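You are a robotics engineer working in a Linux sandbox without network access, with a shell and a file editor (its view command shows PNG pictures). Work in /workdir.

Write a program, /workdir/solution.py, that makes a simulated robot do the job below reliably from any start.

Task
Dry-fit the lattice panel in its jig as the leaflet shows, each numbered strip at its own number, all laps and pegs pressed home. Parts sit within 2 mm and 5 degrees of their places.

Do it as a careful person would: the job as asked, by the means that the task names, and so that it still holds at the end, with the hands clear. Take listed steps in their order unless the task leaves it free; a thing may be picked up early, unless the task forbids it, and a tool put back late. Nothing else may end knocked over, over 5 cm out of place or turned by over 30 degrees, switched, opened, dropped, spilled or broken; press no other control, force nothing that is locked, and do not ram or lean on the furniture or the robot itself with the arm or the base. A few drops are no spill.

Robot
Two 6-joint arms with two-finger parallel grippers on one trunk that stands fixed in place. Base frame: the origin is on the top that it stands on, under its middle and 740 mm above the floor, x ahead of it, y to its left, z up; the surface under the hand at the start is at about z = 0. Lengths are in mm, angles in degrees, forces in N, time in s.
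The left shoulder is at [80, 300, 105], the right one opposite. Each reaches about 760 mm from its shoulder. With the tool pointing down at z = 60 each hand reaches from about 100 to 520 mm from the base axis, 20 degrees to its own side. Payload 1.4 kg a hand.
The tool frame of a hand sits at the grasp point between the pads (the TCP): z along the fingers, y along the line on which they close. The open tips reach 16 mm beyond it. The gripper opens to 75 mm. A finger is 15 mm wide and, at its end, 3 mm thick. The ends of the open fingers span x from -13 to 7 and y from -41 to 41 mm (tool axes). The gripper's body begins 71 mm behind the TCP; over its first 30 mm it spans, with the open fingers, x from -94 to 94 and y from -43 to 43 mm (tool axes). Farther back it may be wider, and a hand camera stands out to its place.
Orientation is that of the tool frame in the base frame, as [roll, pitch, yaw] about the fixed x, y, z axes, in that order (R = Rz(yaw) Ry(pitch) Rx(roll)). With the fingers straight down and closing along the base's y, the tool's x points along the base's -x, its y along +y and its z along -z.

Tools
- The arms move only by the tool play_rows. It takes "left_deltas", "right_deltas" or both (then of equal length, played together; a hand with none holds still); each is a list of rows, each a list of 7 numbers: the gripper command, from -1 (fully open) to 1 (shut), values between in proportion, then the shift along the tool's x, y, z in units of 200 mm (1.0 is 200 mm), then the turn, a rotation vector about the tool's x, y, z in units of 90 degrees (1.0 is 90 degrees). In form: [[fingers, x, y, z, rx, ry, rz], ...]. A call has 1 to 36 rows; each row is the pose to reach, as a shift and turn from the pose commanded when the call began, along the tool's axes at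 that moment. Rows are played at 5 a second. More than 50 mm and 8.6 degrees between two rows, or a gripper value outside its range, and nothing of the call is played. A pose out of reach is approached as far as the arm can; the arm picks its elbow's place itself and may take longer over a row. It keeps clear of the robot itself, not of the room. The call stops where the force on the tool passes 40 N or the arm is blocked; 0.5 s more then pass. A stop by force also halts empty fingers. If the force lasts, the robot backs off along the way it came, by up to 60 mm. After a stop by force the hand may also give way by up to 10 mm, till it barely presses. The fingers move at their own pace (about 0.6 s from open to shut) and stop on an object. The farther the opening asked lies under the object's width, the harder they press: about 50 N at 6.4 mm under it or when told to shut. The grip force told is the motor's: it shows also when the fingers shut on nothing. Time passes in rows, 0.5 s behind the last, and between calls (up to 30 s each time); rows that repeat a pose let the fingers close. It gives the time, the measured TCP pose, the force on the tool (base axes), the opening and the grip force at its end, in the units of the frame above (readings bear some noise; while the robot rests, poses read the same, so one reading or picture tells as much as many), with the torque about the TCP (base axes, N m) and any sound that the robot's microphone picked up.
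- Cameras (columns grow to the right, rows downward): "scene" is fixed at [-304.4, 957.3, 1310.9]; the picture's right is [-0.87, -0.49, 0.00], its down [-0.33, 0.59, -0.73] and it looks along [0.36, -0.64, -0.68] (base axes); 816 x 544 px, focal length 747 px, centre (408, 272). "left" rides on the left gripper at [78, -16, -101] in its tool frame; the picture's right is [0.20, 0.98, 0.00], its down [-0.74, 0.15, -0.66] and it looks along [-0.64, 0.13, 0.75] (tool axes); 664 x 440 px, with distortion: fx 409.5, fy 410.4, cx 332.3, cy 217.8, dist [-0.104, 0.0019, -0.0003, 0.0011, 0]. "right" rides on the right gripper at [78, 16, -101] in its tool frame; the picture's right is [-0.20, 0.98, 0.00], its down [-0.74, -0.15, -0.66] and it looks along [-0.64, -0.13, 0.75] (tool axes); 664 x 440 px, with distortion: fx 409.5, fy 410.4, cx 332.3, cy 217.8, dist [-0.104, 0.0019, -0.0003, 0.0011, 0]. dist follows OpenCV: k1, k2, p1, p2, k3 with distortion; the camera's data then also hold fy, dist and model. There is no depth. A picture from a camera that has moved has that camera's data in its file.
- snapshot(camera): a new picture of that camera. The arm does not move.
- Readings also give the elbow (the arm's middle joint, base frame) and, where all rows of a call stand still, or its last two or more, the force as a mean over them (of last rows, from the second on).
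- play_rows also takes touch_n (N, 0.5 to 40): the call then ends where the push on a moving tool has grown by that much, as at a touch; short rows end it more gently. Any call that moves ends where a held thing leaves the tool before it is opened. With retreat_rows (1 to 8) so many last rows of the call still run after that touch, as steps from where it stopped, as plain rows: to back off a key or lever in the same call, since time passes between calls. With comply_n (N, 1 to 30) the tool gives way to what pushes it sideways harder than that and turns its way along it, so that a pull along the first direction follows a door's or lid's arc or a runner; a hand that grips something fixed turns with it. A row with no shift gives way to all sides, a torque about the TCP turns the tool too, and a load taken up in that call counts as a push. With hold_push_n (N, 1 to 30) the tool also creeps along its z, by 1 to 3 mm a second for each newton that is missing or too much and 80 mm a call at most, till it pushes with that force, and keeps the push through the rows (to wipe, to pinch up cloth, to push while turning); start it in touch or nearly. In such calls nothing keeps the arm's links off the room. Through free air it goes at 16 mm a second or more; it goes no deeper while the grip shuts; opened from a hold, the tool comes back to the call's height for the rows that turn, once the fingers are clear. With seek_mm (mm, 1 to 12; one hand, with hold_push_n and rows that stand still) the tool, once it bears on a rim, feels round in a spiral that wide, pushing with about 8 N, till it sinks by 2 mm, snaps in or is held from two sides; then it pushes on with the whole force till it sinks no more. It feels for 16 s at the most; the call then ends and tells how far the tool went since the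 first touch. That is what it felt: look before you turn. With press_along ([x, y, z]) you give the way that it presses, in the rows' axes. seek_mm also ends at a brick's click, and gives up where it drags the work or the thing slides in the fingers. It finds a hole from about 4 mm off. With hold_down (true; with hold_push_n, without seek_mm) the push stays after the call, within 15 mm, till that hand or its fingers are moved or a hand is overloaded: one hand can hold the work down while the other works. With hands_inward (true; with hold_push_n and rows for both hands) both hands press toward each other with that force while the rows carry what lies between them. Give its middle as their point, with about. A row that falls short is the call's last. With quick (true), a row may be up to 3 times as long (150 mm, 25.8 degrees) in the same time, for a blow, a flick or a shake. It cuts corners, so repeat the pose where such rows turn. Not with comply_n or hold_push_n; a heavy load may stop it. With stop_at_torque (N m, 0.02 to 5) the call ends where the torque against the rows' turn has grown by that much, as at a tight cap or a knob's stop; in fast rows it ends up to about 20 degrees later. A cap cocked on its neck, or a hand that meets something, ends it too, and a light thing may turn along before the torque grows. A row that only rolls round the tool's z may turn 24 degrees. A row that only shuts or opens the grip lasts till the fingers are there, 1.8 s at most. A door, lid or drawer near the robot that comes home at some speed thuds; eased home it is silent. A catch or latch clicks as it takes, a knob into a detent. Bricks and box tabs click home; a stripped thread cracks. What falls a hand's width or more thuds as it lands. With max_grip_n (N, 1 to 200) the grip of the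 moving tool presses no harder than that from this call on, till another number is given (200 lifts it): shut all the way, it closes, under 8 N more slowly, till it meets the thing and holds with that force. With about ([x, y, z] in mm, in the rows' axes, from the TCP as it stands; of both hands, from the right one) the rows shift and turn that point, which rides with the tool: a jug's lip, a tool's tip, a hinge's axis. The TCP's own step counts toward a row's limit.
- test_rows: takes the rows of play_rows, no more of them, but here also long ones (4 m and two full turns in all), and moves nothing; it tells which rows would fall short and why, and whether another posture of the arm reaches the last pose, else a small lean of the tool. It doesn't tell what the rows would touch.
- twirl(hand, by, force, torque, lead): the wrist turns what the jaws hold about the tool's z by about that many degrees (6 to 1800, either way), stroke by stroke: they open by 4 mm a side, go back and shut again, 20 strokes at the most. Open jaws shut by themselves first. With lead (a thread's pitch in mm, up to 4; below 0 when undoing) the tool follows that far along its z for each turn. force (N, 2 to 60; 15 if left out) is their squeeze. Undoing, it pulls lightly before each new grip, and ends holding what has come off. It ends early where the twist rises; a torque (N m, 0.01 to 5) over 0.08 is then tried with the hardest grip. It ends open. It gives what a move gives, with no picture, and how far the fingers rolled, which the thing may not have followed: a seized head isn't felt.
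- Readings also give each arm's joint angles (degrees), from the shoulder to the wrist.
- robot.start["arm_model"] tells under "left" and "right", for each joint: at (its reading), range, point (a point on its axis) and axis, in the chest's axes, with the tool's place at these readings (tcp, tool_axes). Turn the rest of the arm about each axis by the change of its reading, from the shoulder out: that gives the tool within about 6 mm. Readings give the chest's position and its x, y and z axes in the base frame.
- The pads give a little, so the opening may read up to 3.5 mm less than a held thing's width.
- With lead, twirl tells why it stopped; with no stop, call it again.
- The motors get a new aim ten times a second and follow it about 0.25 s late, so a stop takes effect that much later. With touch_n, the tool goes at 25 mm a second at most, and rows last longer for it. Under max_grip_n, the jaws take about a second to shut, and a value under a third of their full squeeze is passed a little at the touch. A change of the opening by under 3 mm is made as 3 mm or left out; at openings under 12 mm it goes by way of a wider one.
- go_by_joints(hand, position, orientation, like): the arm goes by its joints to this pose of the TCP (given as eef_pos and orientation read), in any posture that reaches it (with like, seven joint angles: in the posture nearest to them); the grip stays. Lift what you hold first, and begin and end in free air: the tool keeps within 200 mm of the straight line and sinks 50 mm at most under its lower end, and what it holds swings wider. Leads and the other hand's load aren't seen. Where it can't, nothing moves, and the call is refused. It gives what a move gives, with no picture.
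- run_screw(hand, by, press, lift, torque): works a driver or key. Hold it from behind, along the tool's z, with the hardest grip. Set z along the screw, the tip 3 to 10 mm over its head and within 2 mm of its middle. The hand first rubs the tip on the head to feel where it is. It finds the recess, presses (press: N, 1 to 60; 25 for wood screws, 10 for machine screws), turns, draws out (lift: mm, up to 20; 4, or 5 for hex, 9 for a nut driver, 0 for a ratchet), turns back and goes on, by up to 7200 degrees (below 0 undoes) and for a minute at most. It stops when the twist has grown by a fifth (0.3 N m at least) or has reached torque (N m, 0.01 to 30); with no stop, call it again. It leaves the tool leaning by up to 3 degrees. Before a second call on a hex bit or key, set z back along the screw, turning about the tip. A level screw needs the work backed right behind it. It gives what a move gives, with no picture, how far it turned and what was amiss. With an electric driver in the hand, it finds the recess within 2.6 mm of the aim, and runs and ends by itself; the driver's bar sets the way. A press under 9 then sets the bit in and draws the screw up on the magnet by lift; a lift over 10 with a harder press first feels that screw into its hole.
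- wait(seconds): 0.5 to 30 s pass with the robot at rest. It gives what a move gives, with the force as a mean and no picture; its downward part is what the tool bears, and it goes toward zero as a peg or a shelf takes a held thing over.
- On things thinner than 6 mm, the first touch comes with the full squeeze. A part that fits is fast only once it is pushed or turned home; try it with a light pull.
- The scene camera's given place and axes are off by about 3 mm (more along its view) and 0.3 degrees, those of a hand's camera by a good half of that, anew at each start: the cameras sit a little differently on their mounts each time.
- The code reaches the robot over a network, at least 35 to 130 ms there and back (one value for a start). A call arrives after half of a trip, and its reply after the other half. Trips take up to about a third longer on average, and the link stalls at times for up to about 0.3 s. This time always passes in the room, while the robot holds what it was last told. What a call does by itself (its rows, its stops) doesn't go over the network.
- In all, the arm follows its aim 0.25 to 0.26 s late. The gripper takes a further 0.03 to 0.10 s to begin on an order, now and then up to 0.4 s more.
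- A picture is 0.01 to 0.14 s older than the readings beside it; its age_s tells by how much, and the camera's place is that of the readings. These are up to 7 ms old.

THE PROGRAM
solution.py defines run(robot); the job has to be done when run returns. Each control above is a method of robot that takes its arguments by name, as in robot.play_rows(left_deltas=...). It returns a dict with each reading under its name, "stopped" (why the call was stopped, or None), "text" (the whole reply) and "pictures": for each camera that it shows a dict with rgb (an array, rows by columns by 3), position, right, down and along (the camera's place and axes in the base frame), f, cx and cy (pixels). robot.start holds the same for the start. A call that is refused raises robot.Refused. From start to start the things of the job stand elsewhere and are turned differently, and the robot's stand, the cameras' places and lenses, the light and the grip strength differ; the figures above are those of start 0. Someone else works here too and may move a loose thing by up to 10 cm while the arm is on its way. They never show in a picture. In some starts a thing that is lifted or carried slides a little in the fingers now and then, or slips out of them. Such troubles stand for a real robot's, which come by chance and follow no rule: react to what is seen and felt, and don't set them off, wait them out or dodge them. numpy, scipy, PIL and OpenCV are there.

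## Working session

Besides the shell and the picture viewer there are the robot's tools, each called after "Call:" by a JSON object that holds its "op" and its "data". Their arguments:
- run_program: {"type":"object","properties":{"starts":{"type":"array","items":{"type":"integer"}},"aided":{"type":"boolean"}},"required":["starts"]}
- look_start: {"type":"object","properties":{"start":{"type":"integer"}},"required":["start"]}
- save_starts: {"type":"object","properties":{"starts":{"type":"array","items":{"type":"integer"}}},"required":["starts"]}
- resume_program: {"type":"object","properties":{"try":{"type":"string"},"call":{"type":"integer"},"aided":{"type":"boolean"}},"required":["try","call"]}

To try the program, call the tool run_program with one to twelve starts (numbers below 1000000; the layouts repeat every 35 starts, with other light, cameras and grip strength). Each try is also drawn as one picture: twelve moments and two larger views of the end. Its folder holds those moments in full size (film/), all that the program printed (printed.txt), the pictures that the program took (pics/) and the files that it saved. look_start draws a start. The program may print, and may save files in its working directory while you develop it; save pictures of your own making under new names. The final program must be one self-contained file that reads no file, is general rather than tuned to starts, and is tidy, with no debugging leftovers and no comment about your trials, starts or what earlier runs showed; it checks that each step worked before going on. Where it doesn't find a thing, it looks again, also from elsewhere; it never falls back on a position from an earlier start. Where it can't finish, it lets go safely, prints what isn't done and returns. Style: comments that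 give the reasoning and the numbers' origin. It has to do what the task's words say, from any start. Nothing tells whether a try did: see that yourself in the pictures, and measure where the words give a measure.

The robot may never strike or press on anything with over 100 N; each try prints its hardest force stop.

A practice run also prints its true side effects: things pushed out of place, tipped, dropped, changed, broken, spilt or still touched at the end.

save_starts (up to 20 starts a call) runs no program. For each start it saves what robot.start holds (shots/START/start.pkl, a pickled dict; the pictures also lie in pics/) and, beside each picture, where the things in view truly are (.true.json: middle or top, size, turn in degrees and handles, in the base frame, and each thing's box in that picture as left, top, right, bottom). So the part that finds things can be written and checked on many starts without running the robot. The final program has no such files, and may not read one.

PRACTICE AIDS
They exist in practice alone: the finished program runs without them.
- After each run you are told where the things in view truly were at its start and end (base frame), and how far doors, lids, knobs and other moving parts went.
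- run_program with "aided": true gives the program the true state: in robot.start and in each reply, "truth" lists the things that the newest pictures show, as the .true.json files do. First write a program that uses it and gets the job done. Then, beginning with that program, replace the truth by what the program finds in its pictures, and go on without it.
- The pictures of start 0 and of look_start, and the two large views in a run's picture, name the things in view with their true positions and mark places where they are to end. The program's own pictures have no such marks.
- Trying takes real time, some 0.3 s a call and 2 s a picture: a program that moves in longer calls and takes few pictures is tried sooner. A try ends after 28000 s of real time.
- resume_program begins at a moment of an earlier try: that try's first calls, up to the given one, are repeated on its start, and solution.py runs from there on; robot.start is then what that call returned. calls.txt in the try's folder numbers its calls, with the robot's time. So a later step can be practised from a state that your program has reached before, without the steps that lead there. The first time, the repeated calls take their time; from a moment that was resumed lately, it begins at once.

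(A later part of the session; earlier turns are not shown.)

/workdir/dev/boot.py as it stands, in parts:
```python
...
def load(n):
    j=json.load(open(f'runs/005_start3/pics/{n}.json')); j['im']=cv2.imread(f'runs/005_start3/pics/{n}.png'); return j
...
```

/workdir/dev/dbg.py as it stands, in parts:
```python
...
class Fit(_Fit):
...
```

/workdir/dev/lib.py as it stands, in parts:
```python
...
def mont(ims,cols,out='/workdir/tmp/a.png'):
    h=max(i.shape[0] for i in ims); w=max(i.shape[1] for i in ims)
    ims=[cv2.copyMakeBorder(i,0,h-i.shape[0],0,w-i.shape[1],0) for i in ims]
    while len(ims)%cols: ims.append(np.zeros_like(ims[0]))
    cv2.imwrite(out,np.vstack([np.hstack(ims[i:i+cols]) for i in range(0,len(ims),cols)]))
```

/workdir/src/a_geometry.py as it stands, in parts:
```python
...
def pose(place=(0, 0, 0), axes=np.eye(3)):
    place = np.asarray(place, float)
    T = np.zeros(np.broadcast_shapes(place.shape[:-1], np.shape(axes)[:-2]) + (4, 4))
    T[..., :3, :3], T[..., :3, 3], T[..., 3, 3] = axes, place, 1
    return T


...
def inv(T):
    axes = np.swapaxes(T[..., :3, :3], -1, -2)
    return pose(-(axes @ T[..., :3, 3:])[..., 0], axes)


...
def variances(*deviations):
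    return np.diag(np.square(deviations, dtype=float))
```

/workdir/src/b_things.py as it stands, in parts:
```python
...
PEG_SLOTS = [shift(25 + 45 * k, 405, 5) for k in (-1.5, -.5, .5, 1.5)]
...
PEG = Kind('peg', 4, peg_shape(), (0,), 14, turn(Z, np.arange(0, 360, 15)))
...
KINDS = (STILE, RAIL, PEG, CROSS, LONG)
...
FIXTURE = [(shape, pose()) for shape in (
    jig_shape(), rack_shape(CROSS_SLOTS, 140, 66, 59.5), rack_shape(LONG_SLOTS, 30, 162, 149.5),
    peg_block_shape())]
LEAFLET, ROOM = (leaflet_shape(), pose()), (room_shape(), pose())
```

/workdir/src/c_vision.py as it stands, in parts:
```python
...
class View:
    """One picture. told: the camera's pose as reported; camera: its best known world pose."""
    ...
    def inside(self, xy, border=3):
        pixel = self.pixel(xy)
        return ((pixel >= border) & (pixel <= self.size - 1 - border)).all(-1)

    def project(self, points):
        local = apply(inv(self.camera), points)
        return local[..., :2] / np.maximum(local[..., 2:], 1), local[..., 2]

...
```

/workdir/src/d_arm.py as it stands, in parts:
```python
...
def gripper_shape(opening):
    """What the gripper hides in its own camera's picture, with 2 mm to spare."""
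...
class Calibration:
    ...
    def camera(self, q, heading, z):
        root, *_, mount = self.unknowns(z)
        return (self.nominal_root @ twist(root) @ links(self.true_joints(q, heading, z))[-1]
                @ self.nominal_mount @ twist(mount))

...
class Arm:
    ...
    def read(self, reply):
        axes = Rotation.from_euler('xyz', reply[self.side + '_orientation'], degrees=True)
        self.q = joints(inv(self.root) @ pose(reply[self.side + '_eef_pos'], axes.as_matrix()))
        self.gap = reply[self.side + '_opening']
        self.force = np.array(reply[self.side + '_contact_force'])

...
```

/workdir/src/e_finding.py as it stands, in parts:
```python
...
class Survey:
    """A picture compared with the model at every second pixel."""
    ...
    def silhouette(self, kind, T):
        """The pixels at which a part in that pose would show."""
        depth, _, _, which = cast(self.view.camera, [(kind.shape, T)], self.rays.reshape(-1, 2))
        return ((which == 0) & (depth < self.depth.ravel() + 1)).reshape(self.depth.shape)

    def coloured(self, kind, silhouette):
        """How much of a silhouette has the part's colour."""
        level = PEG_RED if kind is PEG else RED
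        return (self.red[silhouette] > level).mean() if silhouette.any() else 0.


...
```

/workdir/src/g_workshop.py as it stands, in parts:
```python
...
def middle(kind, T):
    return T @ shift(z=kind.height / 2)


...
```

```bash
cd /workdir && cat src/e_finding.py src/f_planning.py
```

```text
# ------------------------------------------------------------------------------------------------
# Finding the jig and the parts in a picture
# ------------------------------------------------------------------------------------------------

RED = .18          # halfway between the redness of the parts and that of everything else
PEG_RED = .115     # the same for the paler pegs
STOCK = [(kind.shape, slot) for kind, slots in SLOTS.items() for slot in slots]


def find_jig(view):
    """The jig's pose in the base frame from a scene picture, or None."""
    cell, half = 5, 100  # a plan of the bench in cells of 5 mm, and the template's half size
    xs, ys = np.arange(-700, 1200, cell), np.arange(-1100, 1100, cell)
    plan = np.stack(np.broadcast_arrays(xs[:, None], ys, FLOOR), -1)
    xy = view.project(plan)[0]
    seen = view.inside(xy)
    # Most of what lies before the robot is bare bench.
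    before = seen & (np.abs(plan[..., 0] - 250) < 300) & (np.abs(plan[..., 1]) < 450)
    view.grey = np.median(view.sample(view.hue, xy)[before], 0)
    yellow = (view.sample(view.yellowness(), xy).clip(0, .35) * seen).astype('f4')
    cells = np.stack(np.meshgrid(*[np.arange(-half, half + 1)] * 2, indexing='ij'), -1)
    above = shift(z=1e5) @ turn(X, 180)
    material = cast(above, FIXTURE, cells.reshape(-1, 2) * (1, -1) * cell / 1e5)[1]
    template = np.select([material == PINE, material == PLY], [1, .45]).reshape(cells.shape[:2])
    template = (template - cv2.GaussianBlur(template, (0, 0), 6)).astype('f4')
    found = []
    for yaw in range(0, 360, 3):
        turned = cv2.warpAffine(template, cv2.getRotationMatrix2D((half, half), yaw, 1),
                                template.shape)
        _, score, _, (j, i) = cv2.minMaxLoc(cv2.matchTemplate(yellow, turned, cv2.TM_CCORR))
        found.append((score, xs[i + half], ys[j + half], yaw))
    _, x, y, yaw = max(found)
    jig = shift(x, y) @ turn(Z, yaw)
    view.camera = inv(jig) @ view.told
    fit = Fit(view, FIXTURE, STOCK + [LEAFLET], pose(), variances(5, 5, 2, .2, .2, 1.5))
    if fit.share < .25:
        return None
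    view.camera = inv(fit.move) @ view.camera
    return jig @ fit.move


class Survey:
    """A picture compared with the model at every second pixel."""

    STEP = 2

    def __init__(self, view, things):
        self.view, self.things = view, things + view.hand
        self.rays = view.grid(self.STEP)
        depth, material, _, which = cast(view.camera, self.things, self.rays.reshape(-1, 2))
        self.depth, self.material, self.which = (a.reshape(self.rays.shape[:2])
                                                 for a in (depth, material, which))
        self.points = apply(view.camera, np.dstack([self.rays * self.depth[..., None], self.depth]))
        x0, x1, y0, y1 = BENCH_AREA
        self.on_bench = ((self.points[..., :2] > (x0, y0))
                         & (self.points[..., :2] < (x1, y1))).all(-1)
        self.red = view.redness()[::self.STEP, ::self.STEP]

    def bench_hue(self):
        """The hue of the bare bench, if enough of it is in view."""
        bare = self.on_bench & (self.material == BENCH)
        if bare.mean() > .04:
            return np.median(self.view.hue[::self.STEP, ::self.STEP][bare], 0)
        return None

    def strays(self, level=RED):
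        """Masks of the patches of wood that the model doesn't explain, largest first."""
        explained = np.isin(self.material, (WOOD, DOWEL, BLACK, PAPER)).astype('u1')
        explained = cv2.dilate(explained, np.ones((3, 3))) > 0
        bright = self.view.ycc[::self.STEP, ::self.STEP, 0] > 15
        wood = (self.red > level) & bright & self.on_bench & ~explained
        # The white tallies and the dark notches would cut a strip into pieces.
        size = int(9 * self.view.f / np.median(self.depth) / self.STEP) * 2 + 1
        joined = cv2.morphologyEx(wood.astype('u1'), cv2.MORPH_CLOSE, np.ones((min(size, 9),) * 2))
        count, labels = cv2.connectedComponents(joined)
        area = (self.depth * self.STEP / self.view.f) ** 2  # of a pixel, in square mm
        areas = np.bincount(labels[wood], area[wood], count)
        return [wood & (labels == k) for k in np.argsort(-areas) if k and areas[k] > 120]

    def outline(self, patch, z):
        """A patch laid on the plane at z: its middle with x along it, its length and width."""
        points = self.view.on_plane(self.rays[patch], z)
        weights = self.depth[patch] ** 3
        along = np.linalg.eigh(np.cov(points[:, :2].T, aweights=weights))[1][:, 1]
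        frame = turn(Z, np.degrees(np.arctan2(along[1], along[0])))
        low, high = np.percentile(apply(inv(frame), points), (.3, 99.7), axis=0)
        return frame @ pose((low + high) / 2), *(high - low)[:2]

    def silhouette(self, kind, T):
        """The pixels at which a part in that pose would show."""
        depth, _, _, which = cast(self.view.camera, [(kind.shape, T)], self.rays.reshape(-1, 2))
        return ((which == 0) & (depth < self.depth.ravel() + 1)).reshape(self.depth.shape)

    def coloured(self, kind, silhouette):
        """How much of a silhouette has the part's colour."""
        level = PEG_RED if kind is PEG else RED
        return (self.red[silhouette] > level).mean() if silhouette.any() else 0.


def tally_scores(view, T, others):
    """How well 1 to 7 white bars fit the top of a cross strip; None if it doesn't show well."""
    along = np.arange(-14, 14.1, .25)
    points = apply(T, np.stack(np.broadcast_arrays(along, [[-1.5], [0], [1.5]], CROSS.height), -1))
    xy, depth = view.project(points)
    hidden = cast(view.camera, others, xy.reshape(-1, 2))[0] < depth.ravel() - 1
    pixels = norm(view.pixel(xy[1, -1]) - view.pixel(xy[1, 0])) / 28  # per mm along the strip
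    steep = view.camera[2, 3] - points[1, 56, 2] > .5 * norm(view.camera[:3, 3] - points[1, 56])
    if hidden.any() or not view.inside(xy).all() or pixels * TALLY < 4 or not steep:
        return None
    profile = view.sample(view.rgb, xy)[..., 2].mean(0)  # white stands out most in blue
    scores = []
    for number in NUMBER_Y:
        bars = TALLY * (np.arange(number) - (number - 1) / 2)
        # The strip may be a millimetre off along itself; two would turn a bar into a gap.
        trials = [np.exp(-(along[:, None] - bars - slip) ** 2 / (2 * .8 ** 2)).sum(1)
                  for slip in np.arange(-1, 1.1, .25)]
        scores.append(max(np.corrcoef(profile, trial)[0, 1] for trial in trials))
    return np.array(scores)


# ------------------------------------------------------------------------------------------------
# Planning: room for the arm, ways through it, places to look from, and grasps
# ------------------------------------------------------------------------------------------------

def up(T, height):
    return shift(z=height) @ T


class Space:
    """The obstacles for one arm."""

    def __init__(self, arm, blocks):
        self.arm = arm
        frames, self.halves, self.radii = (np.array(a) for a in zip(*blocks))
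        self.frames = inv(frames)

    def distance(self, points):
        """From each point (N x 3) to the nearest obstacle."""
        nearest = np.full(len(points), 200.)
        low, high = points.min(0), points.max(0)
        middles = apply(self.frames, [(low + high) / 2])[:, 0]
        close = (norm(np.maximum(np.abs(middles) - self.halves, 0), axis=1) - self.radii
                 < norm(high - low) / 2 + 120)
        for frame, half, radius in zip(self.frames[close], self.halves[close], self.radii[close]):
            beyond = np.abs(points @ frame[:3, :3].T + frame[:3, 3]) - half
            deepest = np.maximum(np.maximum(beyond[:, 0], beyond[:, 1]), beyond[:, 2])
            outside = np.maximum(beyond, 0)
            away = np.sqrt(np.einsum('ij,ij->i', outside, outside)) + np.minimum(deepest, 0)
            nearest = np.minimum(nearest, away - radius)
        return nearest

    def clearance(self, q, opening, load=None):
        """The least gap around arm, hand and load (kind, pose in the tool), for stacked q."""
        calibration = self.arm.calibration
        frames = [calibration.root @ T for T in links(calibration.true_joints(q))]
        hand = hand_balls(self.arm.side, opening)
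        if load:
            hand = np.vstack([hand, part_balls(*load)])
        groups = [(frames[5], hand)] + [(frames[k], np.array(b)) for k, b in LINK_BALLS.items()]
        least = np.full(len(q), 200.)
        for frame, balls in groups:
            middles = apply(frame, balls[:, :3])
            gaps = self.distance(middles.reshape(-1, 3)).reshape(len(q), -1) - balls[:, 3]
            least = np.minimum(least, gaps.min(1))
        # The hand against the arm's own foot and upper arm.
        for frame, zs, radius in ((frames[0], (-105, 0), 42), (frames[1], (0, UPPER_ARM), 44)):
            local = apply(inv(frame) @ frames[5], hand[:, :3])
            local[..., 2] -= local[..., 2].clip(*zs)
            least = np.minimum(least, (norm(local, axis=2) - hand[:, 3]).min(1) - radius)
        return least

    def route(self, goal, opening, load, margin):
        """Waypoints from where the arm is to goal; None if no way is found."""
        ends = np.array([self.arm.plan, goal])
        end_tools, end_gaps = links(ends)[-1], self.clearance(ends, opening, load)

        def free(a, b):
            q = np.linspace(a, b, int(np.abs(b - a) @ (1, 1, .8, .5, .5, .4) / 2) + 3)
            # The full margin can't be had at ends that lie close to something; it is built up.
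            away = norm(links(q)[-1][:, None, :3, 3] - end_tools[:, :3, 3], axis=2)
            needed = np.minimum((np.minimum(end_gaps, margin) - 1 + .12 * away).min(1), margin)
            return all((self.clearance(q[part], opening, load) >= needed[part]).all()
                       for part in (slice(2, None, 5), slice(None)) if len(q[part]))

        if free(*ends):
            return [goal]
        for attempt in range(150):
            heights = np.full(2, 30. * (attempt + 1)) if attempt < 4 else RANDOM.uniform(0, 200, 2)
            stops = [raised(q, height) for q, height in zip(ends, heights)]
            if attempt >= 4:
                scatter = RANDOM.normal(0, min(attempt / 3, 25), (3, 6)) * (1, .6, .6, 1, 1, 2)
                stops = np.array([stops[0], np.mean(stops, 0), stops[1]]) \
                    + scatter * [[.3], [1], [.3]]
            way = [ends[0], *np.clip(stops, LOWEST + 3, HIGHEST - 3), goal]
            if all(free(a, b) for a, b in zip(way, way[1:])):
                for k in range(len(way) - 2, 0, -1):
                    if free(way[k - 1], way[k + 1]):
                        del way[k]
                return way[1:]
        return None


def raised(q, height):
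    """The posture with the wrist so much higher, drawn in where the reach runs out."""
    tool = links(q)[-1]
    inward = -tool[:3, 3] * (1, 1, 0) / norm(tool[:2, 3])
    trials = joints(pose((0, 0, height) + np.arange(0, 200, 10)[:, None] * inward) @ tool)
    usable = trials[:, 2] > LOWEST[2] + 3
    return trials[usable.argmax()] if usable.any() else q


def part_balls(kind, T):
    if kind is PEG:
        return np.c_[apply(T, [(0, 0, z) for z in np.linspace(4, 31, 5)]), np.full(5, 4.5)]
    xs = np.linspace(-1, 1, int(kind.length / 14)) * (kind.length / 2 - 6)
    ys, zs, radius = ((-8, 8), (8,), 9.5) if kind.width > kind.height else ((0,), (5, 13), 6)
    middles = list(itertools.product(xs, ys, zs))
    return np.c_[apply(T, middles), np.full(len(middles), radius)]


def viewpoints(arm, view, points, weights, distances, opening):
    """Postures that show weighted points, and how well: nothing hidden, from above and near."""
    count = 5000
    targets = points[RANDOM.choice(len(points), count, p=weights / weights.sum())]
    targets[::2] = weights @ points / weights.sum()
    root = arm.calibration.root
    swing = np.degrees(np.arctan2(*(targets[:, :2] - root[:2, 3]).T[::-1]))
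    tools = (turn(Z, swing + RANDOM.uniform(-150, 150, count)) @ turn(X, RANDOM.normal(0, 15, count))
             @ DOWN @ turn(Y, RANDOM.uniform(-35, 35, count)))
    cameras = tools @ arm.calibration.mount
    rays = np.c_[RANDOM.uniform(-.5, .5, count), RANDOM.uniform(-.4, 0, count), np.ones(count)]
    rays *= RANDOM.uniform(*distances, count)[:, None] / norm(rays, axis=1, keepdims=True)
    cameras[:, :3, 3] = targets - (cameras[:, :3, :3] @ rays[..., None])[..., 0]
    q = arm.solve(cameras @ inv(arm.calibration.mount))
    keep = np.flatnonzero(leeway(q) > 5)[:500]
    q, cameras = q[keep], cameras[keep]

    local = apply(inv(cameras), points)
    xy = local[..., :2] / np.maximum(local[..., 2:], 1)
    step = 8
    rays = view.grid(step)
    hand = [(gripper_shape(opening + 4), up(inv(arm.calibration.mount), 1000))]
    hidden = (cast(shift(z=1000), hand, rays.reshape(-1, 2))[3] == 0).reshape(rays.shape[:2])
    column, row = np.moveaxis((view.pixel(xy) / step).round().astype(int), -1, 0)
    seen = view.inside(xy, 20) & ~hidden[row.clip(0, len(hidden) - 1),
                                         column.clip(0, hidden.shape[1] - 1)]
    distance = norm(local, axis=2)
    steepness = (cameras[:, None, 2, 3] - points[:, 2]) / distance
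    quality = ((steepness - .4) / .4).clip(0, 1) * (1.2 * distances[1] / distance).clip(0, 1) ** 3
    return q, (seen * quality) @ weights


def grasps(kind):
    """Tool poses on an upright part, and what speaks against each.

    The fingers close across the part. They may lean along it: leaning outward adds reach.
    """
    tools, costs = [], []
    flips = (0, 180) if len(kind.alike) == 1 else (0,)
    depths = (kind.depth, 5.5) if kind in (CROSS, LONG) else (kind.depth,)
    for hold, lean, flip, depth in itertools.product(kind.holds, range(-20, 41, 10), flips, depths):
        tool = turn(Z, flip) @ DOWN @ turn(Y, -lean)
        tips = apply(tool, [(-6, 0, TIP), (5.5, 0, TIP)])
        # The middle of the pads' contact with the part goes to the hold.
        middle = tips[:, 0].mean() + tool[0, 2] / tool[2, 2] * depth / 2
        tools.append(shift(hold - middle, 0, kind.height - depth - tips[:, 2].min()) @ tool)
        costs.append((lean / 20) ** 2 + (hold / 40) ** 2 + 1.5 * (kind.depth - depth))
    return np.array(tools), np.array(costs)


HOVER = 32  # lifts a part out of any rack or notch with 15 mm to spare


def strain(arm, tools):
    """What speaks against working at these tool poses; inf if they are out of reach."""
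    q = arm.solve(np.stack([tools, up(tools, HOVER + 4)]))
    room = leeway(q).min(0)
    return np.where(room > 3, 12 / np.maximum(room, 3), np.inf), q[0]
```

```bash
cd /workdir && cat src/g_workshop.py dev/dbg.py dev/x1.py dev/lib.py dev/build.sh dev/mont.py
```

```text
# ------------------------------------------------------------------------------------------------
# What is known about the bench, and how the arms look at it
# ------------------------------------------------------------------------------------------------

class Part:
    def __init__(self, kind):
        self.kind = kind
        self.pose = None            # on the bench, in a rack or in the jig; None if held or lost
        self.fitted = False
        self.tallies = np.zeros(7)  # summed evidence for the numbers 1 to 7

    @property
    def thing(self):
        return self.kind.shape, self.pose

    @property
    def number(self):
        """The number on a cross strip, once it has been read beyond doubt."""
        second, best = np.sort(self.tallies)[-2:]
        return int(self.tallies.argmax()) + 1 if best > .8 and best - second > .05 else None


def middle(kind, T):
    return T @ shift(z=kind.height / 2)


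class Workshop:
    CELL = 12

    def __init__(self, robot):
        self.robot = robot
        self.arms = [Arm(robot, side) for side in SIDES]
        self.parts = [Part(kind) for kind in KINDS for _ in range(kind.count)]
        self.base = None   # the base frame's pose in the world
        self.views = {}    # each camera's last picture
        # How much each cell of the bench is worth a look, and how often it has had one in vain.
        x0, x1, y0, y1 = BENCH_AREA
        self.cells = np.array(list(itertools.product(range(x0 + 20, x1 - 20, self.CELL),
                                                     range(y0 + 20, y1 - 20, self.CELL), [12])))
        self.interest = np.ones(len(self.cells))
        self.puzzled = np.zeros(len(self.cells))

    # ---- the model ----

    def things(self, without=None):
        return FIXTURE + [LEAFLET] + [part.thing for part in self.parts
                                      if part.pose is not None and part is not without]

    def blocks(self, without=None):
        """Obstacles other than the arms' moving links."""
        found = [(T @ frame, half, radius) for shape, T in self.things(without) + [ROOM]
                 for frame, half, radius in shape.blocks]
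        mast = [capsule((0, 0, 0), (0, 0, 15), 52), capsule((0, 0, 15), (0, 0, 90), 40),
                capsule((0, 0, 90), (-155, 0, 550), 30), capsule((-155, 0, 550), (-110, 0, 690), 80)]
        return found + [(self.base @ frame, half, radius) for frame, half, radius in mast]

    def space(self, arm, without=None, parked=False):
        """The obstacles for an arm, with the other one as it stands or as if it were parked."""
        other, = (each for each in self.arms if each is not arm)
        q = self.parking(other) if parked else other.q
        frames = [other.calibration.root @ T for T in links(other.calibration.true_joints(q))]
        balls = {0: [(0, 0, z, 46) for z in (-90, -45, 0)], **LINK_BALLS,
                 5: hand_balls(other.side, other.opening)[-22:]}
        limbs = [(frames[k] @ pose(ball[:3]), np.zeros(3), ball[3])
                 for k in balls for ball in balls[k]]
        if not parked:
            limbs.append((frames[5] @ shift(-10, 0, -10), np.array([16, other.opening / 2 + 8, 26]), 0))
        return Space(arm, self.blocks(without) + limbs)

    def missing(self, kind=None):
        held = [arm.load[0] for arm in self.arms if arm.load]
        return [part for part in self.parts
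                if part.pose is None and part not in held and kind in (None, part.kind)]

    def wonder(self, points, radius, worth):
        """Makes the cells near some points worth a look."""
        points = points[::len(points) // 200 + 1]
        near = norm(self.cells[:, None, :2] - points[:, :2], axis=2).min(1) < radius
        self.interest[near] = np.maximum(self.interest[near], worth * .4 ** self.puzzled[near])
        return near

    def lose(self, part):
        """A part isn't where it was; someone may have moved it by up to 10 cm."""
        self.wonder(apply(part.pose, part.kind.shape.corners), 110, 30)
        part.pose, part.fitted, part.tallies = None, False, np.zeros(7)

    # ---- moving about ----

    @staticmethod
    def parking(arm):
        return PARKED * (SIDES[arm.side], 1, 1, 1, 1, 1.)

    def travel(self, arm, goal, opening=None, alone=True):
        """Takes an arm to a posture, keeping clear of everything; the other arm parks first."""
        for other in self.arms:
            if alone and other is not arm and np.abs(other.plan - self.parking(other)).max() > 1:
                self.travel(other, self.parking(other), alone=False)
        if arm.adrift:
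            arm.anchor()
        opening = arm.opening if opening is None or arm.load else opening
        load = arm.load and (arm.load[0].kind, arm.load[1])
        width = arm.gap if load else max(opening, arm.opening)
        # Until an arm is calibrated, its fingertips may be 25 mm from where they are read.
        margins = (16, 9) if len(arm.calibration.sightings) > 1 else (45, 30)
        space = self.space(arm)
        way = next(filter(None, (space.route(goal, width, load, m) for m in margins)), None)
        if way is None:
            raise Trouble(f'no free way for the {arm.side} arm')
        arm.opening = opening
        arm.sweep(way)

    def look_at(self, points, weights=None, arms=None, distances=(230, 330), variety=0.):
        """Takes a picture from where a free hand sees the points best."""
        weights = np.ones(len(points)) if weights is None else weights
        options = []
        for arm in arms or [arm for arm in self.arms if not arm.load]:
            q, worth = viewpoints(arm, self.views[arm.side], points, weights, distances, 12)
            worth = worth / weights.sum() * (1 - np.abs(q - arm.plan).max(1, initial=0) / 1500)
            for seen, *_ in arm.calibration.sightings[-5:]:
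                worth *= 1 - variety * np.exp(-(norm(q - seen, axis=1) / 70) ** 2)
            best = np.argsort(-worth)[:60]
            margin = 25 if len(arm.calibration.sightings) > 1 else 55
            if len(best):
                free = self.space(arm, parked=True).clearance(q[best], 12) > margin
                options += [(worth[k], arm, q[k]) for k in best[free][:3]]
        for _, arm, q in sorted(options, key=lambda option: -option[0]):
            try:
                self.travel(arm, q, 12)
            except Trouble:
                continue
            return self.look(arm)
        raise Trouble('no place to look from')

    # ---- looking ----

    def look(self, arm):
        """A picture from a hand. Whatever shows of the jig in it also calibrates that arm."""
        view = View(self.robot.snapshot(camera=arm.side)['pictures'][arm.side])
        view.grey, self.views[arm.side] = self.views[arm.side].grey, view
        calibration = arm.calibration
        arm.q = joints(inv(arm.root) @ view.told @ inv(MOUNTS[arm.side]))
        hand = [(gripper_shape(arm.gap), pose())]
        if arm.load:
            hand.append((arm.load[0].kind.shape, arm.load[1]))

        def aim(camera):
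            view.camera = camera
            view.hand = [(shape, camera @ inv(calibration.mount) @ T) for shape, T in hand]

        camera, doubt = calibration.expect(arm.q, arm.heading)
        aim(camera)
        known = [part for part in self.parts if part.pose is not None]
        landmarks = FIXTURE + [part.thing for part in known if part.fitted]
        others = [LEAFLET] + [part.thing for part in known if not part.fitted] + view.hand
        if len(calibration.sightings) < 2:
            others += STOCK
        else:
            doubt = 4 * doubt
        fit = Fit(view, landmarks, others, camera, doubt)
        view.anchored = fit.share > .45 and fit.count > (50 if calibration.sightings else 200)
        if view.anchored:
            aim(camera @ inv(twist(fit.x)))
            calibration.learn(arm.q, arm.heading, view.camera, fit.information)
        return view

    def survey(self, view, without=None):
        survey = Survey(view, self.things(without))
        grey = survey.bench_hue()
        if grey is not None and len(view.hand):
            view.grey = grey
            survey.red = view.redness()[::survey.STEP, ::survey.STEP]
        return survey

    def match(self, survey, kind, T, spread):
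        """Fits a part near a pose: the fitted pose and a score, or None if it isn't there."""
        fit = Fit(survey.view, [(kind.shape, T)], survey.things, middle(kind, T), variances(*spread))
        T = fit.move @ T
        silhouette = survey.silhouette(kind, T)
        if fit.share < .4 or fit.count < 20 or survey.coloured(kind, silhouette) < .6:
            return None
        # Wood right beside it means that the true part is longer, or lies elsewhere.
        mask = silhouette.astype('u1')
        rim = (cv2.dilate(mask, np.ones((11, 11))) > cv2.dilate(mask, np.ones((5, 5))))
        rim &= ~np.isin(survey.material, (WOOD, DOWEL, BLACK, PAPER))
        if survey.coloured(STILE, rim) > .06:
            return None
        return T, (fit.share - .3) * fit.count

    def shown(self, survey, kind, T):
        """How much of a part's length is in view, and how many of its ends."""
        points = apply(T, [(x, 0, kind.height) for x in np.linspace(-.5, .5, 21) * kind.length])
        xy, depth = survey.view.project(points)
        seen = survey.view.inside(xy, 6) & (cast(survey.view.camera, survey.things, xy)[0] > depth - 3)
        return seen.mean(), int(seen[0]) + int(seen[-1])

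    def identify(self, survey, patch):
        """The missing part that a patch of wood is, with its pose; None if that isn't clear."""
        support = np.percentile(survey.points[patch][:, 2], 40)
        found = []
        for kind in KINDS:
            if kind is PEG or not self.missing(kind):
                continue
            frame, length, _ = survey.outline(patch, support + kind.height / 2)
            spare = (kind.length - length) / 2
            if spare < -12:
                continue
            flips = (0, 180) if len(kind.alike) == 1 else (0,)
            for offset, flip in itertools.product((0,) if spare < 5 else (-spare, spare), flips):
                T = frame @ shift(offset, 0, -kind.height / 2) @ turn(Z, flip)
                if survey.coloured(kind, survey.silhouette(kind, T)) > .45:
                    result = self.match(survey, kind, T, (5, 3, 1, .3, .3, 2))
                    found += [(result[1], kind, result[0])] if result else []
        if found:
            _, kind, T = max(found, key=lambda each: each[0])
            share, ends = self.shown(survey, kind, T)
            if ends == 2 and share > .6 or ends == 1 and share * kind.length > 200:
                return self.missing(kind)[0], T
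        return None

    def take_stock(self, view):
        """Updates all that is known about the loose parts from a hand's picture."""
        for part in self.parts:
            if part.pose is not None and not part.fitted:
                survey = self.survey(view, part)
                silhouette = survey.silhouette(part.kind, part.pose)
                if self.well_seen(survey, part.kind, part.pose) \
                        and survey.coloured(part.kind, silhouette) < .3:
                    self.lose(part)
        survey = self.survey(view)
        for kind, slots in SLOTS.items():
            for slot in slots:
                taken = any(part.pose is not None and norm(part.pose[:3, 3] - slot[:3, 3]) < 12
                            for part in self.parts)
                if taken or not self.missing(kind) or not self.well_seen(survey, kind, slot):
                    continue
                if self.match(survey, kind, slot, (1.2 if kind is not PEG else .3, .4, .4, .3, .3, .3)):
                    self.missing(kind)[0].pose = slot
                    survey = self.survey(view)
        for _ in range(6):
            found = next(filter(None, (self.identify(survey, patch)
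                                       for patch in survey.strays()[:5])), None)
            if found is None:
                break
            found[0].pose = found[1]
            survey = self.survey(view)
        for part in self.parts:
            if part.kind is CROSS and part.pose is not None and not part.fitted:
                self.read_number(view, part)

        xy, depth = view.project(self.cells)
        seen = view.inside(xy, 15) & (depth < 500) & (view.camera[2, 3] > .45 * depth)
        seen[seen] = cast(view.camera, view.hand + [LEAFLET], xy[seen])[0] > depth[seen] - 5
        self.interest[seen] *= .02
        for patch in survey.strays():
            self.puzzled[self.wonder(view.on_plane(survey.rays[patch], 12), 45, 100)] += 1

    def well_seen(self, survey, kind, T):
        centre = middle(kind, T)[:3, 3]
        eye = survey.view.camera[:3, 3] - centre
        return self.shown(survey, kind, T)[0] > .6 and norm(eye) < 420 and eye[2] > .45 * norm(eye)

    def read_number(self, view, part):
        scores = tally_scores(view, part.pose, self.things(part) + view.hand)
        if scores is not None and scores.max() > part.tallies.max():
            part.tallies = scores

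    def scan_scene(self):
        """Notes where the scene camera, too coarse to tell parts apart, shows unexplained wood."""
        view = View(self.robot.snapshot(camera='scene')['pictures']['scene'])
        view.camera, view.grey = self.views['scene'].camera, self.views['scene'].grey
        survey = Survey(view, self.things())
        for patch in survey.strays():
            self.wonder(view.on_plane(survey.rays[patch], 9), 25, 100)

    def search(self, wanted):
        """Looks about until the wanted parts are found; says whether they are."""
        for attempt in range(30):
            if all(part.pose is not None for part in wanted):
                return True
            if attempt % 10 == 5:
                self.scan_scene()
            self.interest = np.maximum(self.interest, .01)
            chosen = RANDOM.choice(len(self.cells), 400, p=self.interest / self.interest.sum())
            try:
                self.take_stock(self.look_at(self.cells[chosen]))
            except Trouble:
                self.interest[chosen] *= .3
        return all(part.pose is not None for part in wanted)

    def begin(self):
        """Finds the jig, and calibrates both arms on it."""
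        self.views = {name: View(picture) for name, picture in self.robot.start['pictures'].items()}
        jig = find_jig(self.views['scene'])
        for arm in self.arms:  # up and back, which is safe wherever things stand
            arm.anchor()
            arm.sweep([raised(arm.plan, 80).clip(LOWEST + 3, HIGHEST - 3), self.parking(arm)])
        for _ in range(3):
            view = View(self.robot.snapshot(camera='scene')['pictures']['scene'])
            found = find_jig(view)
            if found is not None:
                jig, self.views['scene'] = found, view
                break
        if jig is None:
            raise Trouble('the jig was not found')
        self.base = inv(jig)
        for arm in self.arms:
            arm.calibration = Calibration(self.base @ arm.root, MOUNTS[arm.side])
        self.scan_scene()
        for arm in self.arms:
            # The jig's half and the racks on this arm's side, from five different directions.
            ys = (-190, 50) if arm.side == 'right' else (50, 420)
            points = np.array(list(itertools.product(np.linspace(-110, 170, 8),
                                                     np.linspace(*ys, 8), [FENCE])))
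            for _ in range(12):
                view = self.look_at(points, arms=[arm], distances=(200, 330), variety=.9)
                if len(arm.calibration.sightings) > 2:
                    self.take_stock(view)
                if len(arm.calibration.sightings) == 5:
                    break
            else:
                raise Trouble(f'the {arm.side} camera does not make out the jig')



# ---- dev only ----
import pickle, time, traceback
np.set_printoptions(precision=2, suppress=True, linewidth=200)
class Spy:
    def __init__(s, robot): s.r=robot; s.start=robot.start; s.Refused=robot.Refused; s.n=0; s.pics=0; s.truth=None; s.clock=0
    def __getattr__(s, name):
        def call(**kw):
            s.n+=1; rep=getattr(s.r,name)(**kw); s.last=rep; s.clock=rep.get('clock',s.clock)
            if name=='snapshot': s.pics+=1; s.truth=rep.get('truth')
            if rep.get('stopped') or 'out of reach' in rep['text'] or 'sound' in rep['text'] or 'heard' in rep['text']: print('  !',s.n,[l for l in rep['text'].split('\n') if not l.startswith(('left_','right_','chest','clock','left j','right j'))])
            return rep
        return call
LOOKS=[]
_Fit=Fit
class Fit(_Fit):
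    last=None
    def __init__(s,*a): super().__init__(*a); Fit.last=s
_look=Workshop.look
def look(self,arm):
    v=_look(self,arm); f=Fit.last
    if VERBOSE or (f.count>50 and not v.anchored): print('   look',self.robot.n,arm.side,f.x,round(f.share,2),f.count)
    LOOKS.append(dict(n=self.robot.n,side=arm.side,camera=v.camera,q=arm.q,aim=arm.aim,heading=arm.heading,gap=arm.gap,anchored=v.anchored,info=f.information,mount=arm.calibration.mount,load=arm.load and (arm.load[0].kind.name,arm.load[1]),grey=v.grey,
        parts=[(p.kind.name,p.pose,p.fitted) for p in self.parts],truth=self.robot.truth,base=self.base))
    return v
Workshop.look=look
VERBOSE=True
def listing(w):
    for p in w.parts: print('  ',p.kind.name,None if p.pose is None else untwist(inv(w.base)@p.pose),p.number or '',p.tallies if p.kind is CROSS else '')
def dump(): pickle.dump(LOOKS,open('looks.pkl','wb'))
def run(robot):
    w=Workshop(Spy(robot)); t=time.process_time()
    try:
        w.begin(); print('begun',w.robot.n,w.robot.pics,w.robot.clock,time.process_time()-t)
        for a in w.arms: print(a.calibration.unknowns(),np.sqrt(np.diag(a.calibration.covariance))*a.calibration.SPREAD)
        print(w.search(w.parts)); listing(w); print('found',w.robot.n,w.robot.pics,w.robot.clock,time.process_time()-t)
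    except Exception: traceback.print_exc()
    dump()
import glob, pickle, json, sys, time, os
for _f in sorted(glob.glob('/workdir/src/[a-z]_*.py')): exec(compile(open(_f).read(),_f,'exec'))
np.set_printoptions(precision=2, suppress=True, linewidth=200)
JIG=pickle.load(open('/workdir/tmp/jig.pkl','rb'))
def draw(view,fits,scale=2,rot=True):
    im=cv2.resize(view.rgb[...,::-1].astype('u1'),None,fx=scale,fy=scale,interpolation=cv2.INTER_CUBIC)
    for f in fits:
        if not f.count: continue
        for p,w in zip(view.pixel(f.edges.xy),f.weights):
            cv2.circle(im,tuple(np.rint(((p+.5)*scale-.5)*16).astype(int)),18,(0,255,0) if w>.4 else (0,200,255) if w>.1 else (255,0,255),-1,cv2.LINE_AA,4)
    return cv2.rotate(im,cv2.ROTATE_180) if rot else im
def mont(ims,cols,out='/workdir/tmp/a.png'):
    h=max(i.shape[0] for i in ims); w=max(i.shape[1] for i in ims)
    ims=[cv2.copyMakeBorder(i,0,h-i.shape[0],0,w-i.shape[1],0) for i in ims]
    while len(ims)%cols: ims.append(np.zeros_like(ims[0]))
    cv2.imwrite(out,np.vstack([np.hstack(ims[i:i+cols]) for i in range(0,len(ims),cols)]))
#!/bin/bash
# usage: dev/build.sh [dev files to append]  -> solution.py
cd /workdir; cat src/[a-z]_*.py "$@" > solution.py; python3 -m py_compile solution.py && rm -rf __pycache__
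import sys,cv2,numpy as np
# usage: mont.py out cols scale rot files...
out,cols,sc,rot=sys.argv[1],int(sys.argv[2]),float(sys.argv[3]),int(sys.argv[4])
ims=[]
for f in sys.argv[5:]:
    im=cv2.imread(f)
    if rot: im=cv2.rotate(im,cv2.ROTATE_180)
    im=cv2.resize(im,None,fx=sc,fy=sc,interpolation=cv2.INTER_CUBIC if sc>1 else cv2.INTER_AREA)
    cv2.putText(im,f.split('/')[-1],(4,14),0,0.5,(0,255,255),1); ims.append(im)
h=max(i.shape[0] for i in ims); w=max(i.shape[1] for i in ims)
ims=[cv2.copyMakeBorder(i,0,h-i.shape[0],0,w-i.shape[1],0) for i in ims]
while len(ims)%cols: ims.append(np.zeros_like(ims[0]))
cv2.imwrite(out,np.vstack([np.hstack(ims[i:i+cols]) for i in range(0,len(ims),cols)]))
```

```bash
cd /workdir && cat runs/009_start3/printed.txt | cut -c1-220; head -c 3000 tmp/truth.txt
```

```text
   look 9 left [  5.33 -13.2    2.62  -2.43  -2.58   0.96] 0.73 324
   look 12 left [ 1.89  0.38  0.08 -0.14 -0.5  -0.01] 0.79 351
   look 14 left [ 0.66  1.74  0.7   0.14 -0.1  -0.06] 0.61 900
   look 16 left [-0.66 -1.35  0.79 -0.05  0.36  0.03] 0.66 439
   look 19 left [ 0.01 -1.51  0.18 -0.21  0.03 -0.05] 0.76 366
   look 22 right [  6.55 -12.71   0.97  -2.14  -0.87   3.14] 0.76 307
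   look 25 right [-1.14  0.42 -1.84 -0.05 -0.49 -0.5 ] 0.72 635
   look 27 right [-0.03  2.09  0.76  0.24  0.3   0.19] 0.65 733
   look 29 right [ 0.06 -0.5  -0.72 -0.08 -0.16  0.01] 0.75 326
   look 32 right [-0.36  0.15  0.31 -0.07 -0.49 -0.12] 0.63 398
begun 32 12 113.2 6.003794828999999
[array([-7.16, -7.28, -3.15, -0.04, -0.63, -0.1 ]), array([-0.47,  0.18,  0.04, -1.02,  2.01,  2.27]), array([ 0.  ,  0.04, -0.  ,  0.65,  0.77,  0.  ]), array([0.12, 0.04, 0.03, 0.05, 0.06, 0.03]), array([-0.62,  0.13, 
[array([-0.53, -6.3 , -3.05, -0.32, -0.7 , -0.21]), array([-0.96, -0.03,  0.13,  0.86,  3.37,  4.02]), array([ 0.  ,  0.05, -0.01,  0.43,  0.85,  0.  ]), array([0.12, 0.04, 0.03, 0.04, 0.06, 0.03]), array([ 0.22, -0.22, 
   look 34 right [ 0.82  0.96 -0.07  0.11  0.06 -0.02] 0.39 207
   look 37 right [ 0.45 -0.86  0.62  0.02  0.21 -0.01] 0.93 30
   look 39 right [-0.26 -1.22 -1.51  0.06  0.13 -0.05] 0.74 612
   look 41 right [ 0.38 -0.96 -0.24  0.03 -0.05  0.1 ] 0.63 419
   look 44 left [-0.36  0.9  -0.12  0.2  -0.04 -0.04] 0.85 266
   look 48 right [ 1.33  0.62  0.23  0.17 -0.2   0.15] 0.54 141
   look 51 left [ 0.75 -0.88  0.19  0.07  0.07  0.05] 0.93 68
   look 55 right [-0.1  -0.16  0.23 -0.09  0.03 -0.09] 0.92 152
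   look 57 right [ 0.01 -0.51 -0.55  0.01  0.06 -0.  ] 0.48 111
   look 61 left [ 0.91 -1.72 -0.22 -0.33 -0.23  0.11] 0.94 51
   look 63 left [ 0.18  0.16 -0.59  0.07 -0.27  0.01] 0.7 403
   look 67 right [-0.16  0.13 -0.04 -0.03 -0.03 -0.04] 0.92 35
   look 69 right [-0.86 -1.19  0.31 -0.23  0.08  0.05] 0.69 193
   look 73 left [-0.04  0.19 -0.12  0.02  0.07  0.01] 0.83 321
   look 77 right [ 0.36 -0.08 -0.05 -0.09  0.06 -0.02] 0.86 217
   look 83 left [ 1.08  1.54 -0.23  0.2  -0.09 -0.08] 0.66 297
   look 88 right [-0.33 -0.15  0.08 -0.03  0.06  0.03] 0.42 192
   look 90 right [-0.15 -0.47 -1.55  0.11 -0.1   0.01] 0.62 295
   look 94 left [ 0.8   0.45 -0.2   0.09 -0.1  -0.05] 0.59 210
   look 96 left [-0.37 -0.52  0.3  -0.1  -0.01  0.03] 0.88 195
   look 98 left [ 0.68  0.21 -0.05  0.09 -0.02 -0.03] 0.72 424
   look 102 right [-2.56 -0.52  0.25 -0.12  0.21  0.01] 0.72 307
   look 105 left [-0.11 -0.1   0.41 -0.07  0.13  0.06] 0.84 291
   look 107 left [-0.    0.06 -0.2  -0.01 -0.17 -0.05] 0.74 481
   look 109 left [-0.18 -0.34  0.11  0.08 -0.1  -0.12] 0.95 77
   look 113 right [-0.72 -0.46  0.69  0.05 -0.11 -0.03] 0.97 38
   look 116 left [ 0.29 -0.07 -0.46 -0.01  0.02  0.07] 0.93 20
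   look 118 left [ 0.31  0.   -0.13 -0.02 -0.01  0.02] 0.86 312
   look 121 left [-0.1   0.05  0.14 -0.02  0.01  0.01] 0.84 414
   look 123 left [-0.18  0.21  0.08  0.1  -0.    0.01] 0.82 344
False
   stile [ 317.48 -226.06   -2.87   -0.17   -0.09   -5.39]  
   stile [ 342.95 -297.67   -2.82   -0.09   -0.12   -1.83]  
   rail [ 510.38 -425.87   -2.74   -0.19   -0.1   -44.84]  
   rail [ 348.6  -418.58   -2.02    0.03    0.15   59.77]  
   peg [398.49 413.95   2.96   0.05   0.06   0.09]  
   peg None  
   peg None  
   peg None  
   cross strip [331.17 298.84   4.94   0.08   0.01  90.09] 3 [0.51 0.57 0.99 0.57 0.67 0.32 0.46]
   cross strip [372.17 298.91   4.9    0.08   0.01  90.09] 7 [0.24 0.17 0.44 0.2  0.64 0.29 0.98]
   cross strip [413.17 298.97   4.86   0.08   0.01  90.09] 2 [0.5  0.99 0.54 0.61 0.32 0.43 0.14]
   cross strip [249.17 298.72   5.03   0.08   0.01  90.09] 1 [0.99 0.52 0.51 0.3  0.36 0.18 0.25]
   cross strip [ 306.03  216.05   -2.63    0.03    0.11 -173.54] 6 [0.18 0.41 0.35 0.65 0.55 0.99 0.47]
   cross strip [142.79 174.11  -2.47  -0.03   0.07 110.85]  [0. 0. 0. 0. 0. 0. 0.]
   cross strip [454.17 299.03   4.81   0.08   0.01  90.09] 5 [0.35 0.35 0.66 0.51 0.97 0.47 0.68]
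   long strip [457.61   9.04   4.58   0.08   0.01  90.09]  
   long strip [495.61   9.09   4.54   0.08   0.01  90.09]  
found 123 45 408.8 28.183715727
== 0 L [393.6, 295.9, 115.2] R [396.8, -296.2, 120.0] cam [-304.4  957.3 1310.9] 747.3 [0.2, 0.2, 105.2]
    corner peg (267,220,23|-90) (312,220,23|-90) (357,220,23|-90) (402,220,23|-90)
    frame rail (231,-585,8|168) (445,-674,8|-120)
    frame stile (369,-467,8|3) (518,-535,8|0)
    long notched strip (461,-185,16|-90) (499,-185,16|-90)
    numbered cross strip (96,164,9|19) (253,105,16|-90) (376,105,16|-90) (434,194,9|174) (458,105,16|-90)
== 1 L [215.8, 614.3, 111.7] R [396.8, -296.0, 119.9] cam [-339.8  800.7 1146.6] 747.3 [-0.0, 0.2, 105.1]
    corner peg (267,520,23|-90) (312,520,23|-90) (357,520,23|-90)
    frame rail (284,-330,8|71) (463,-299,8|35)
    frame stile (321,-109,8|-1) (358,-179,8|2)
    long notched strip (461,115,16|-90) (499,115,16|-90)
    numbered cross strip (139,462,9|-165) (253,405,16|-90) (294,405,16|-90) (335,405,16|-90) (376,405,16|-90) (417,405,16|-90) (458,405,16|-90)
== 2 L [394.7, 295.9, 114.4] R [396.9, -295.7, 120.1] cam [ -54.2 -382.7 1136.7] 698.0 [0.1, 0.0, 104.9]
    corner peg (267,220,23|-90) (312,220,23|-90) (357,220,23|-90)
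    frame rail (316,-583,8|27) (567,-577,8|-131)
    frame stile (250,-419,8|1) (372,-472,8|0)
    long notched strip (461,-185,16|-90) (499,-185,16|-90)
    numbered cross strip (128,120,9|-46) (253,105,16|-90) (294,105,16|-90) (335,105,16|-90) (376,105,16|-90) (417,105,16|-90) (458,105,16|-90)
== 3 L [395.8, 295.7, 114.9] R [397.0, -296.2, 120.1] cam [-238.4  571.  1255.3] 747.3 [0.0, -0.1, 104.9]
    corner peg (267,420,23|-90) (312,420,23|-90) (357,420,23|-90)
    frame rail (352,-410,8|60) (513,-419,8|-45)
    frame stile (321,-219,8|-5) (346,-291,8|-2)
    long notched strip (461,15,16|-90) (499,15,16|-90)
    numbered cross strip (147,181,9|-69) (253,305,16|-90) (310,222,9|6) (335,305,16|-90) (376,305,16|-90) (417,305,16|-90) (458,305,16|-90)
== 4 L [205.9, 621.9, 113.2] R [396.5, -295.5, 120.7] cam [-175.6  674.   869. ] 547.8 [0.1, -0.4, 105.0]
    corner peg (267,520,23|-90) (312,520,23|-90) (357,520,23|-90)
    frame rail (228,-333,8|129) (381,-292,8|137)
    frame stile (170,-106,8|-2) (298,-176,8|-176)
    long notched strip (461,115,16|-90) (499,115,16|-90)
    numbered cross strip (126,455,9|129) (253,405,16|-90) (294,405,16|-90) (335,405,16|-90) (376,405,16|-90) (417,405,16|-90) (590,442,9|-89)
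== 5 L [189.0, 627.8, 112.5] R [398.2, -295.7, 119.7] cam [-100.4   18.2  624.3] 390.4 [0.1, 0.1, 105.0]
    corner peg (217,570,23|-90) (262,570,23|-90) (307,570,23|-90)
    frame rail (263,-264,8|-179) (429,-311,8|126)
    frame stile (195,-154,8|4) (247,-68,8|-4)
    long notched strip (411,165,16|-90) (449,165,16|-90)
    numbered cross strip (-18,485,9|52) (203,455,16|-90) (244,455,16|-90) (285,455,16|-90) (315,538,9|173) (367,455,16|-90) (408,455,16|-90)
== 6 L [395.3, 295.7, 120.6] R [305.0, -296.6, 125.7] cam [-594.   841.3 1480.8] 747.3 [-0.0, 0.0, 104.8]
    frame rail (121,-664,8|-22)
    frame stile (188,-460,8|4) (241,-563,8|-4)
    leaflet (474,-235,133|-90)
  
```

View /workdir/start0/pics/000_scene.png

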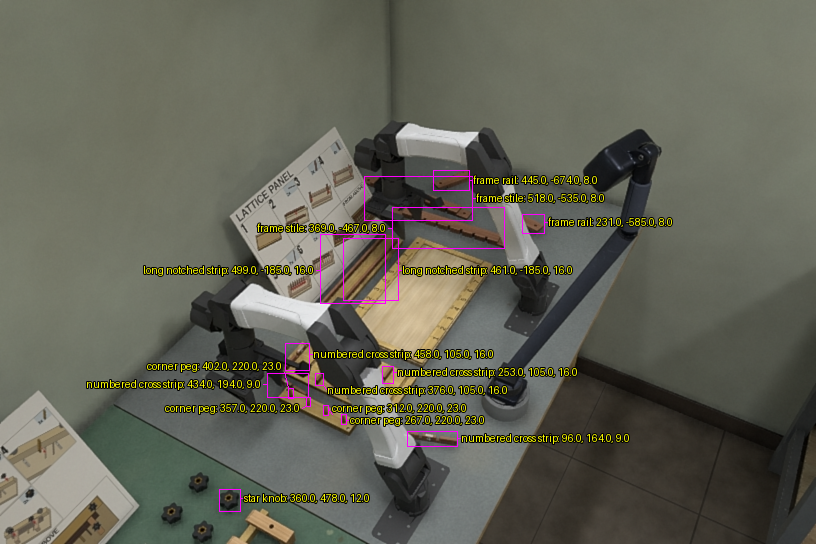

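```bash
cd /workdir && ls runs/009_start3/pics | head -100 | tr '\n' ' '; cat > tmp/p1.py <<'E'
exec(open('/workdir/dev/lib.py').read())
L=pickle.load(open('/workdir/runs/009_start3/looks.pkl','rb'))
print(len(L),[l['n'] for l in L])
E
python3 tmp/p1.py; cat tmp/truth.txt | grep -v "^==" | head -0; python3 -c "
import pickle;J=pickle.load(open('/workdir/tmp/jig.pkl','rb'));print(J)"
```

```text
000_left.json 000_left.png 000_right.json 000_right.png 000_scene.json 000_scene.png 007_scene.json 007_scene.png 008_scene.json 008_scene.png 012_left.json 012_left.png 017_left.json 017_left.png 020_left.json 020_left.png 023_left.json 023_left.png 027_left.json 027_left.png 032_right.json 032_right.png 036_right.json 036_right.png 039_right.json 039_right.png 042_right.json 042_right.png 046_right.json 046_right.png 049_right.json 049_right.png 053_right.json 053_right.png 056_right.json 056_right.png 058_right.json 058_right.png 062_left.json 062_left.png 063_scene.json 063_scene.png 067_right.json 067_right.png 071_left.json 071_left.png 076_right.json 076_right.png 078_right.json 078_right.png 083_left.json 083_left.png 086_left.json 086_left.png 091_right.json 091_right.png 093_right.json 093_right.png 098_left.json 098_left.png 103_right.json 103_right.png 104_scene.json 104_scene.png 110_left.json 110_left.png 116_right.json 116_right.png 118_right.json 118_right.png 123_left.json 123_left.png 125_left.json 125_left.png 127_left.json 127_left.png 132_right.json 132_right.png 135_left.json 135_left.png 137_left.json 137_left.png 140_left.json 140_left.png 141_scene.json 141_scene.png 144_right.json 144_right.png 148_left.json 148_left.png 150_left.json 150_left.png 154_left.json 154_left.png 156_left.json 156_left.png 40 [9, 12, 14, 16, 19, 22, 25, 27, 29, 32, 34, 37, 39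, 41, 44, 48, 51, 55, 57, 61, 63, 67, 69, 73, 77, 83, 88, 90, 94, 96, 98, 102, 105, 107, 109, 113, 116, 118, 121, 123]
{0: (310, -185), 1: (310, 115), 2: (310, -185), 3: (310, 15), 4: (310, 115), 5: (260, 165), 6: (160, -235), 7: (310, -85), 8: (260, -135), 9: (310, 15), 10: (310, -135), 11: (160, -235), 12: (310, -85), 13: (310, -135), 14: (260, -135), 15: (310, -185), 16: (310, -185), 17: (310, -185), 18: (310, -85), 19: (260, -235), 20: (310, -185), 21: (210, -185), 22: (160, -235), 23: (210, -185), 24: (310, -35), 25: (310, -185), 26: (310, -185), 27: (310, 115), 28: (310, -185), 29: (260, -135), 30: (310, -35), 31: (310, -135), 32: (310, -85), 33: (310, 115), 34: (310, -85)}
```

```bash
cd /workdir && head -30 runs/009_start3/calls.txt | cut -c1-150; cat runs/009_start3/pics/012_left.json | head -c 700; cat >> dev/lib.py <<'E'
def load_run(d):
    """looks with their views"""
    d=glob.glob('/workdir/runs/%s*'%d)[0]
    L=pickle.load(open(d+'/looks.pkl','rb'))
    fs=[f for f in sorted(glob.glob(d+'/pics/*.png'),key=lambda f:int(os.path.basename(f).split('_')[0])) if 'scene' not in f and not os.path.basename(f).startswith('000')]
    fs=fs[len(fs)-len(L):] if len(fs)>len(L) else fs
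    for l,f in zip(L,fs): l['file']=f
    return L
KIND={k.name:k for k in KINDS}
def view_of(l):
    p=json.load(open(l['file'][:-3]+'json')); p['rgb']=cv2.imread(l['file'])[...,::-1].copy()
    v=View(p); v.camera=l['camera']; v.grey=l['grey']
    hand=[(gripper_shape(l['gap']),pose())]
    if l['load']: hand.append((KIND[l['load'][0]].shape,l['load'][1]))
    v.hand=[(s,v.camera@inv(l['mount'])@T) for s,T in hand]
    return v
E
cat > tmp/p1.py <<'E'
exec(open('/workdir/dev/lib.py').read())
L=load_run('009')
ims=[]
for l in L:
    v=view_of(l)
    pts=np.array([s[:3,3]+(0,0,25) for s in PEG_SLOTS]); xy,d=v.project(pts)
    ins=v.inside(xy,10)&(d>0)
    if ins.sum()>=2:
        things=FIXTURE+[LEAFLET]
        sv=Survey(v,things)
        out=[]
        for s,i in zip(PEG_SLOTS,ins):
            if not i: continue
            f=Fit(v,[(PEG.shape,s)],sv.things,middle(PEG,s),variances(.3,.4,.4,.3,.3,.3))
            sil=sv.silhouette(PEG,s)
            out.append((round(f.share,2),f.count,int(sil.sum()),round(sv.coloured(PEG,sil),2),round(float(np.median(sv.red[sil])),2) if sil.any() else None))
        print(l['n'],l['side'],d.round(),out)
        ims.append(cv2.rotate(v.rgb[...,::-1].astype('u1'),cv2.ROTATE_180))
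mont(ims[:6],2)
E
OMP_NUM_THREADS=1 python3 tmp/p1.py
```

```text
1 1.1 s go_by_joints
2 5.9 s play_rows
3 6.7 s go_by_joints
4 12.0 s play_rows
5 12.1 s snapshot
6 12.5 s snapshot
7 20.7 s play_rows
8 22.3 s play_rows
9 22.4 s snapshot
10 30.4 s play_rows
11 38.2 s play_rows
12 38.4 s snapshot
13 45.5 s play_rows
14 45.7 s snapshot
15 51.2 s play_rows
16 51.3 s snapshot
17 59.8 s play_rows
18 62.6 s play_rows
19 62.8 s snapshot
20 71.2 s play_rows
21 76.3 s play_rows
22 76.4 s snapshot
23 84.3 s play_rows
24 87.3 s play_rows
25 87.5 s snapshot
26 92.2 s play_rows
27 92.4 s snapshot
28 99.7 s play_rows
29 99.8 s snapshot
30 108.5 s play_rows
{"position": [278.5, 326.1, 271.6], "right": [0.7536, -0.644, 0.1314], "down": [-0.6572, -0.7353, 0.1652], "along": [-0.0098, -0.2109, -0.9775], "f": 409.5, "cx": 332.3, "cy": 217.8, "fy": 410.4, "dist": [-0.104, 0.0019, -0.0003, 0.0011, 0], "model": "radial", "age_s": 0.105}12 left [274. 266. 259. 251.] [(0, 0, 0, 0.0, None), (0, 0, 0, 0.0, None), (0, 0, 0, 0.0, None), (np.float64(0.7), 27, 92, np.float64(0.05), 0.08)]
25 right [572. 563. 554. 546.] [(0, 0, 0, 0.0, None), (np.float64(0.88), 17, 25, np.float64(0.0), 0.04), (np.float64(0.86), 32, 29, np.float64(0.0), 0.04)]
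27 right [571. 590. 610. 629.] [(np.float64(0.83), 33, 26, np.float64(0.0), 0.04), (np.float64(0.85), 33, 23, np.float64(0.0), 0.04), (np.float64(0.8), 37, 20, np.float64(0.0), 0.05), (0, 0, 0, 0.0, None)]
39 right [375. 369. 362. 356.] [(np.float64(0.8), 40, 50, np.float64(0.82), 0.14), (np.float64(0.8), 34, 53, np.float64(0.77), 0.14)]
```

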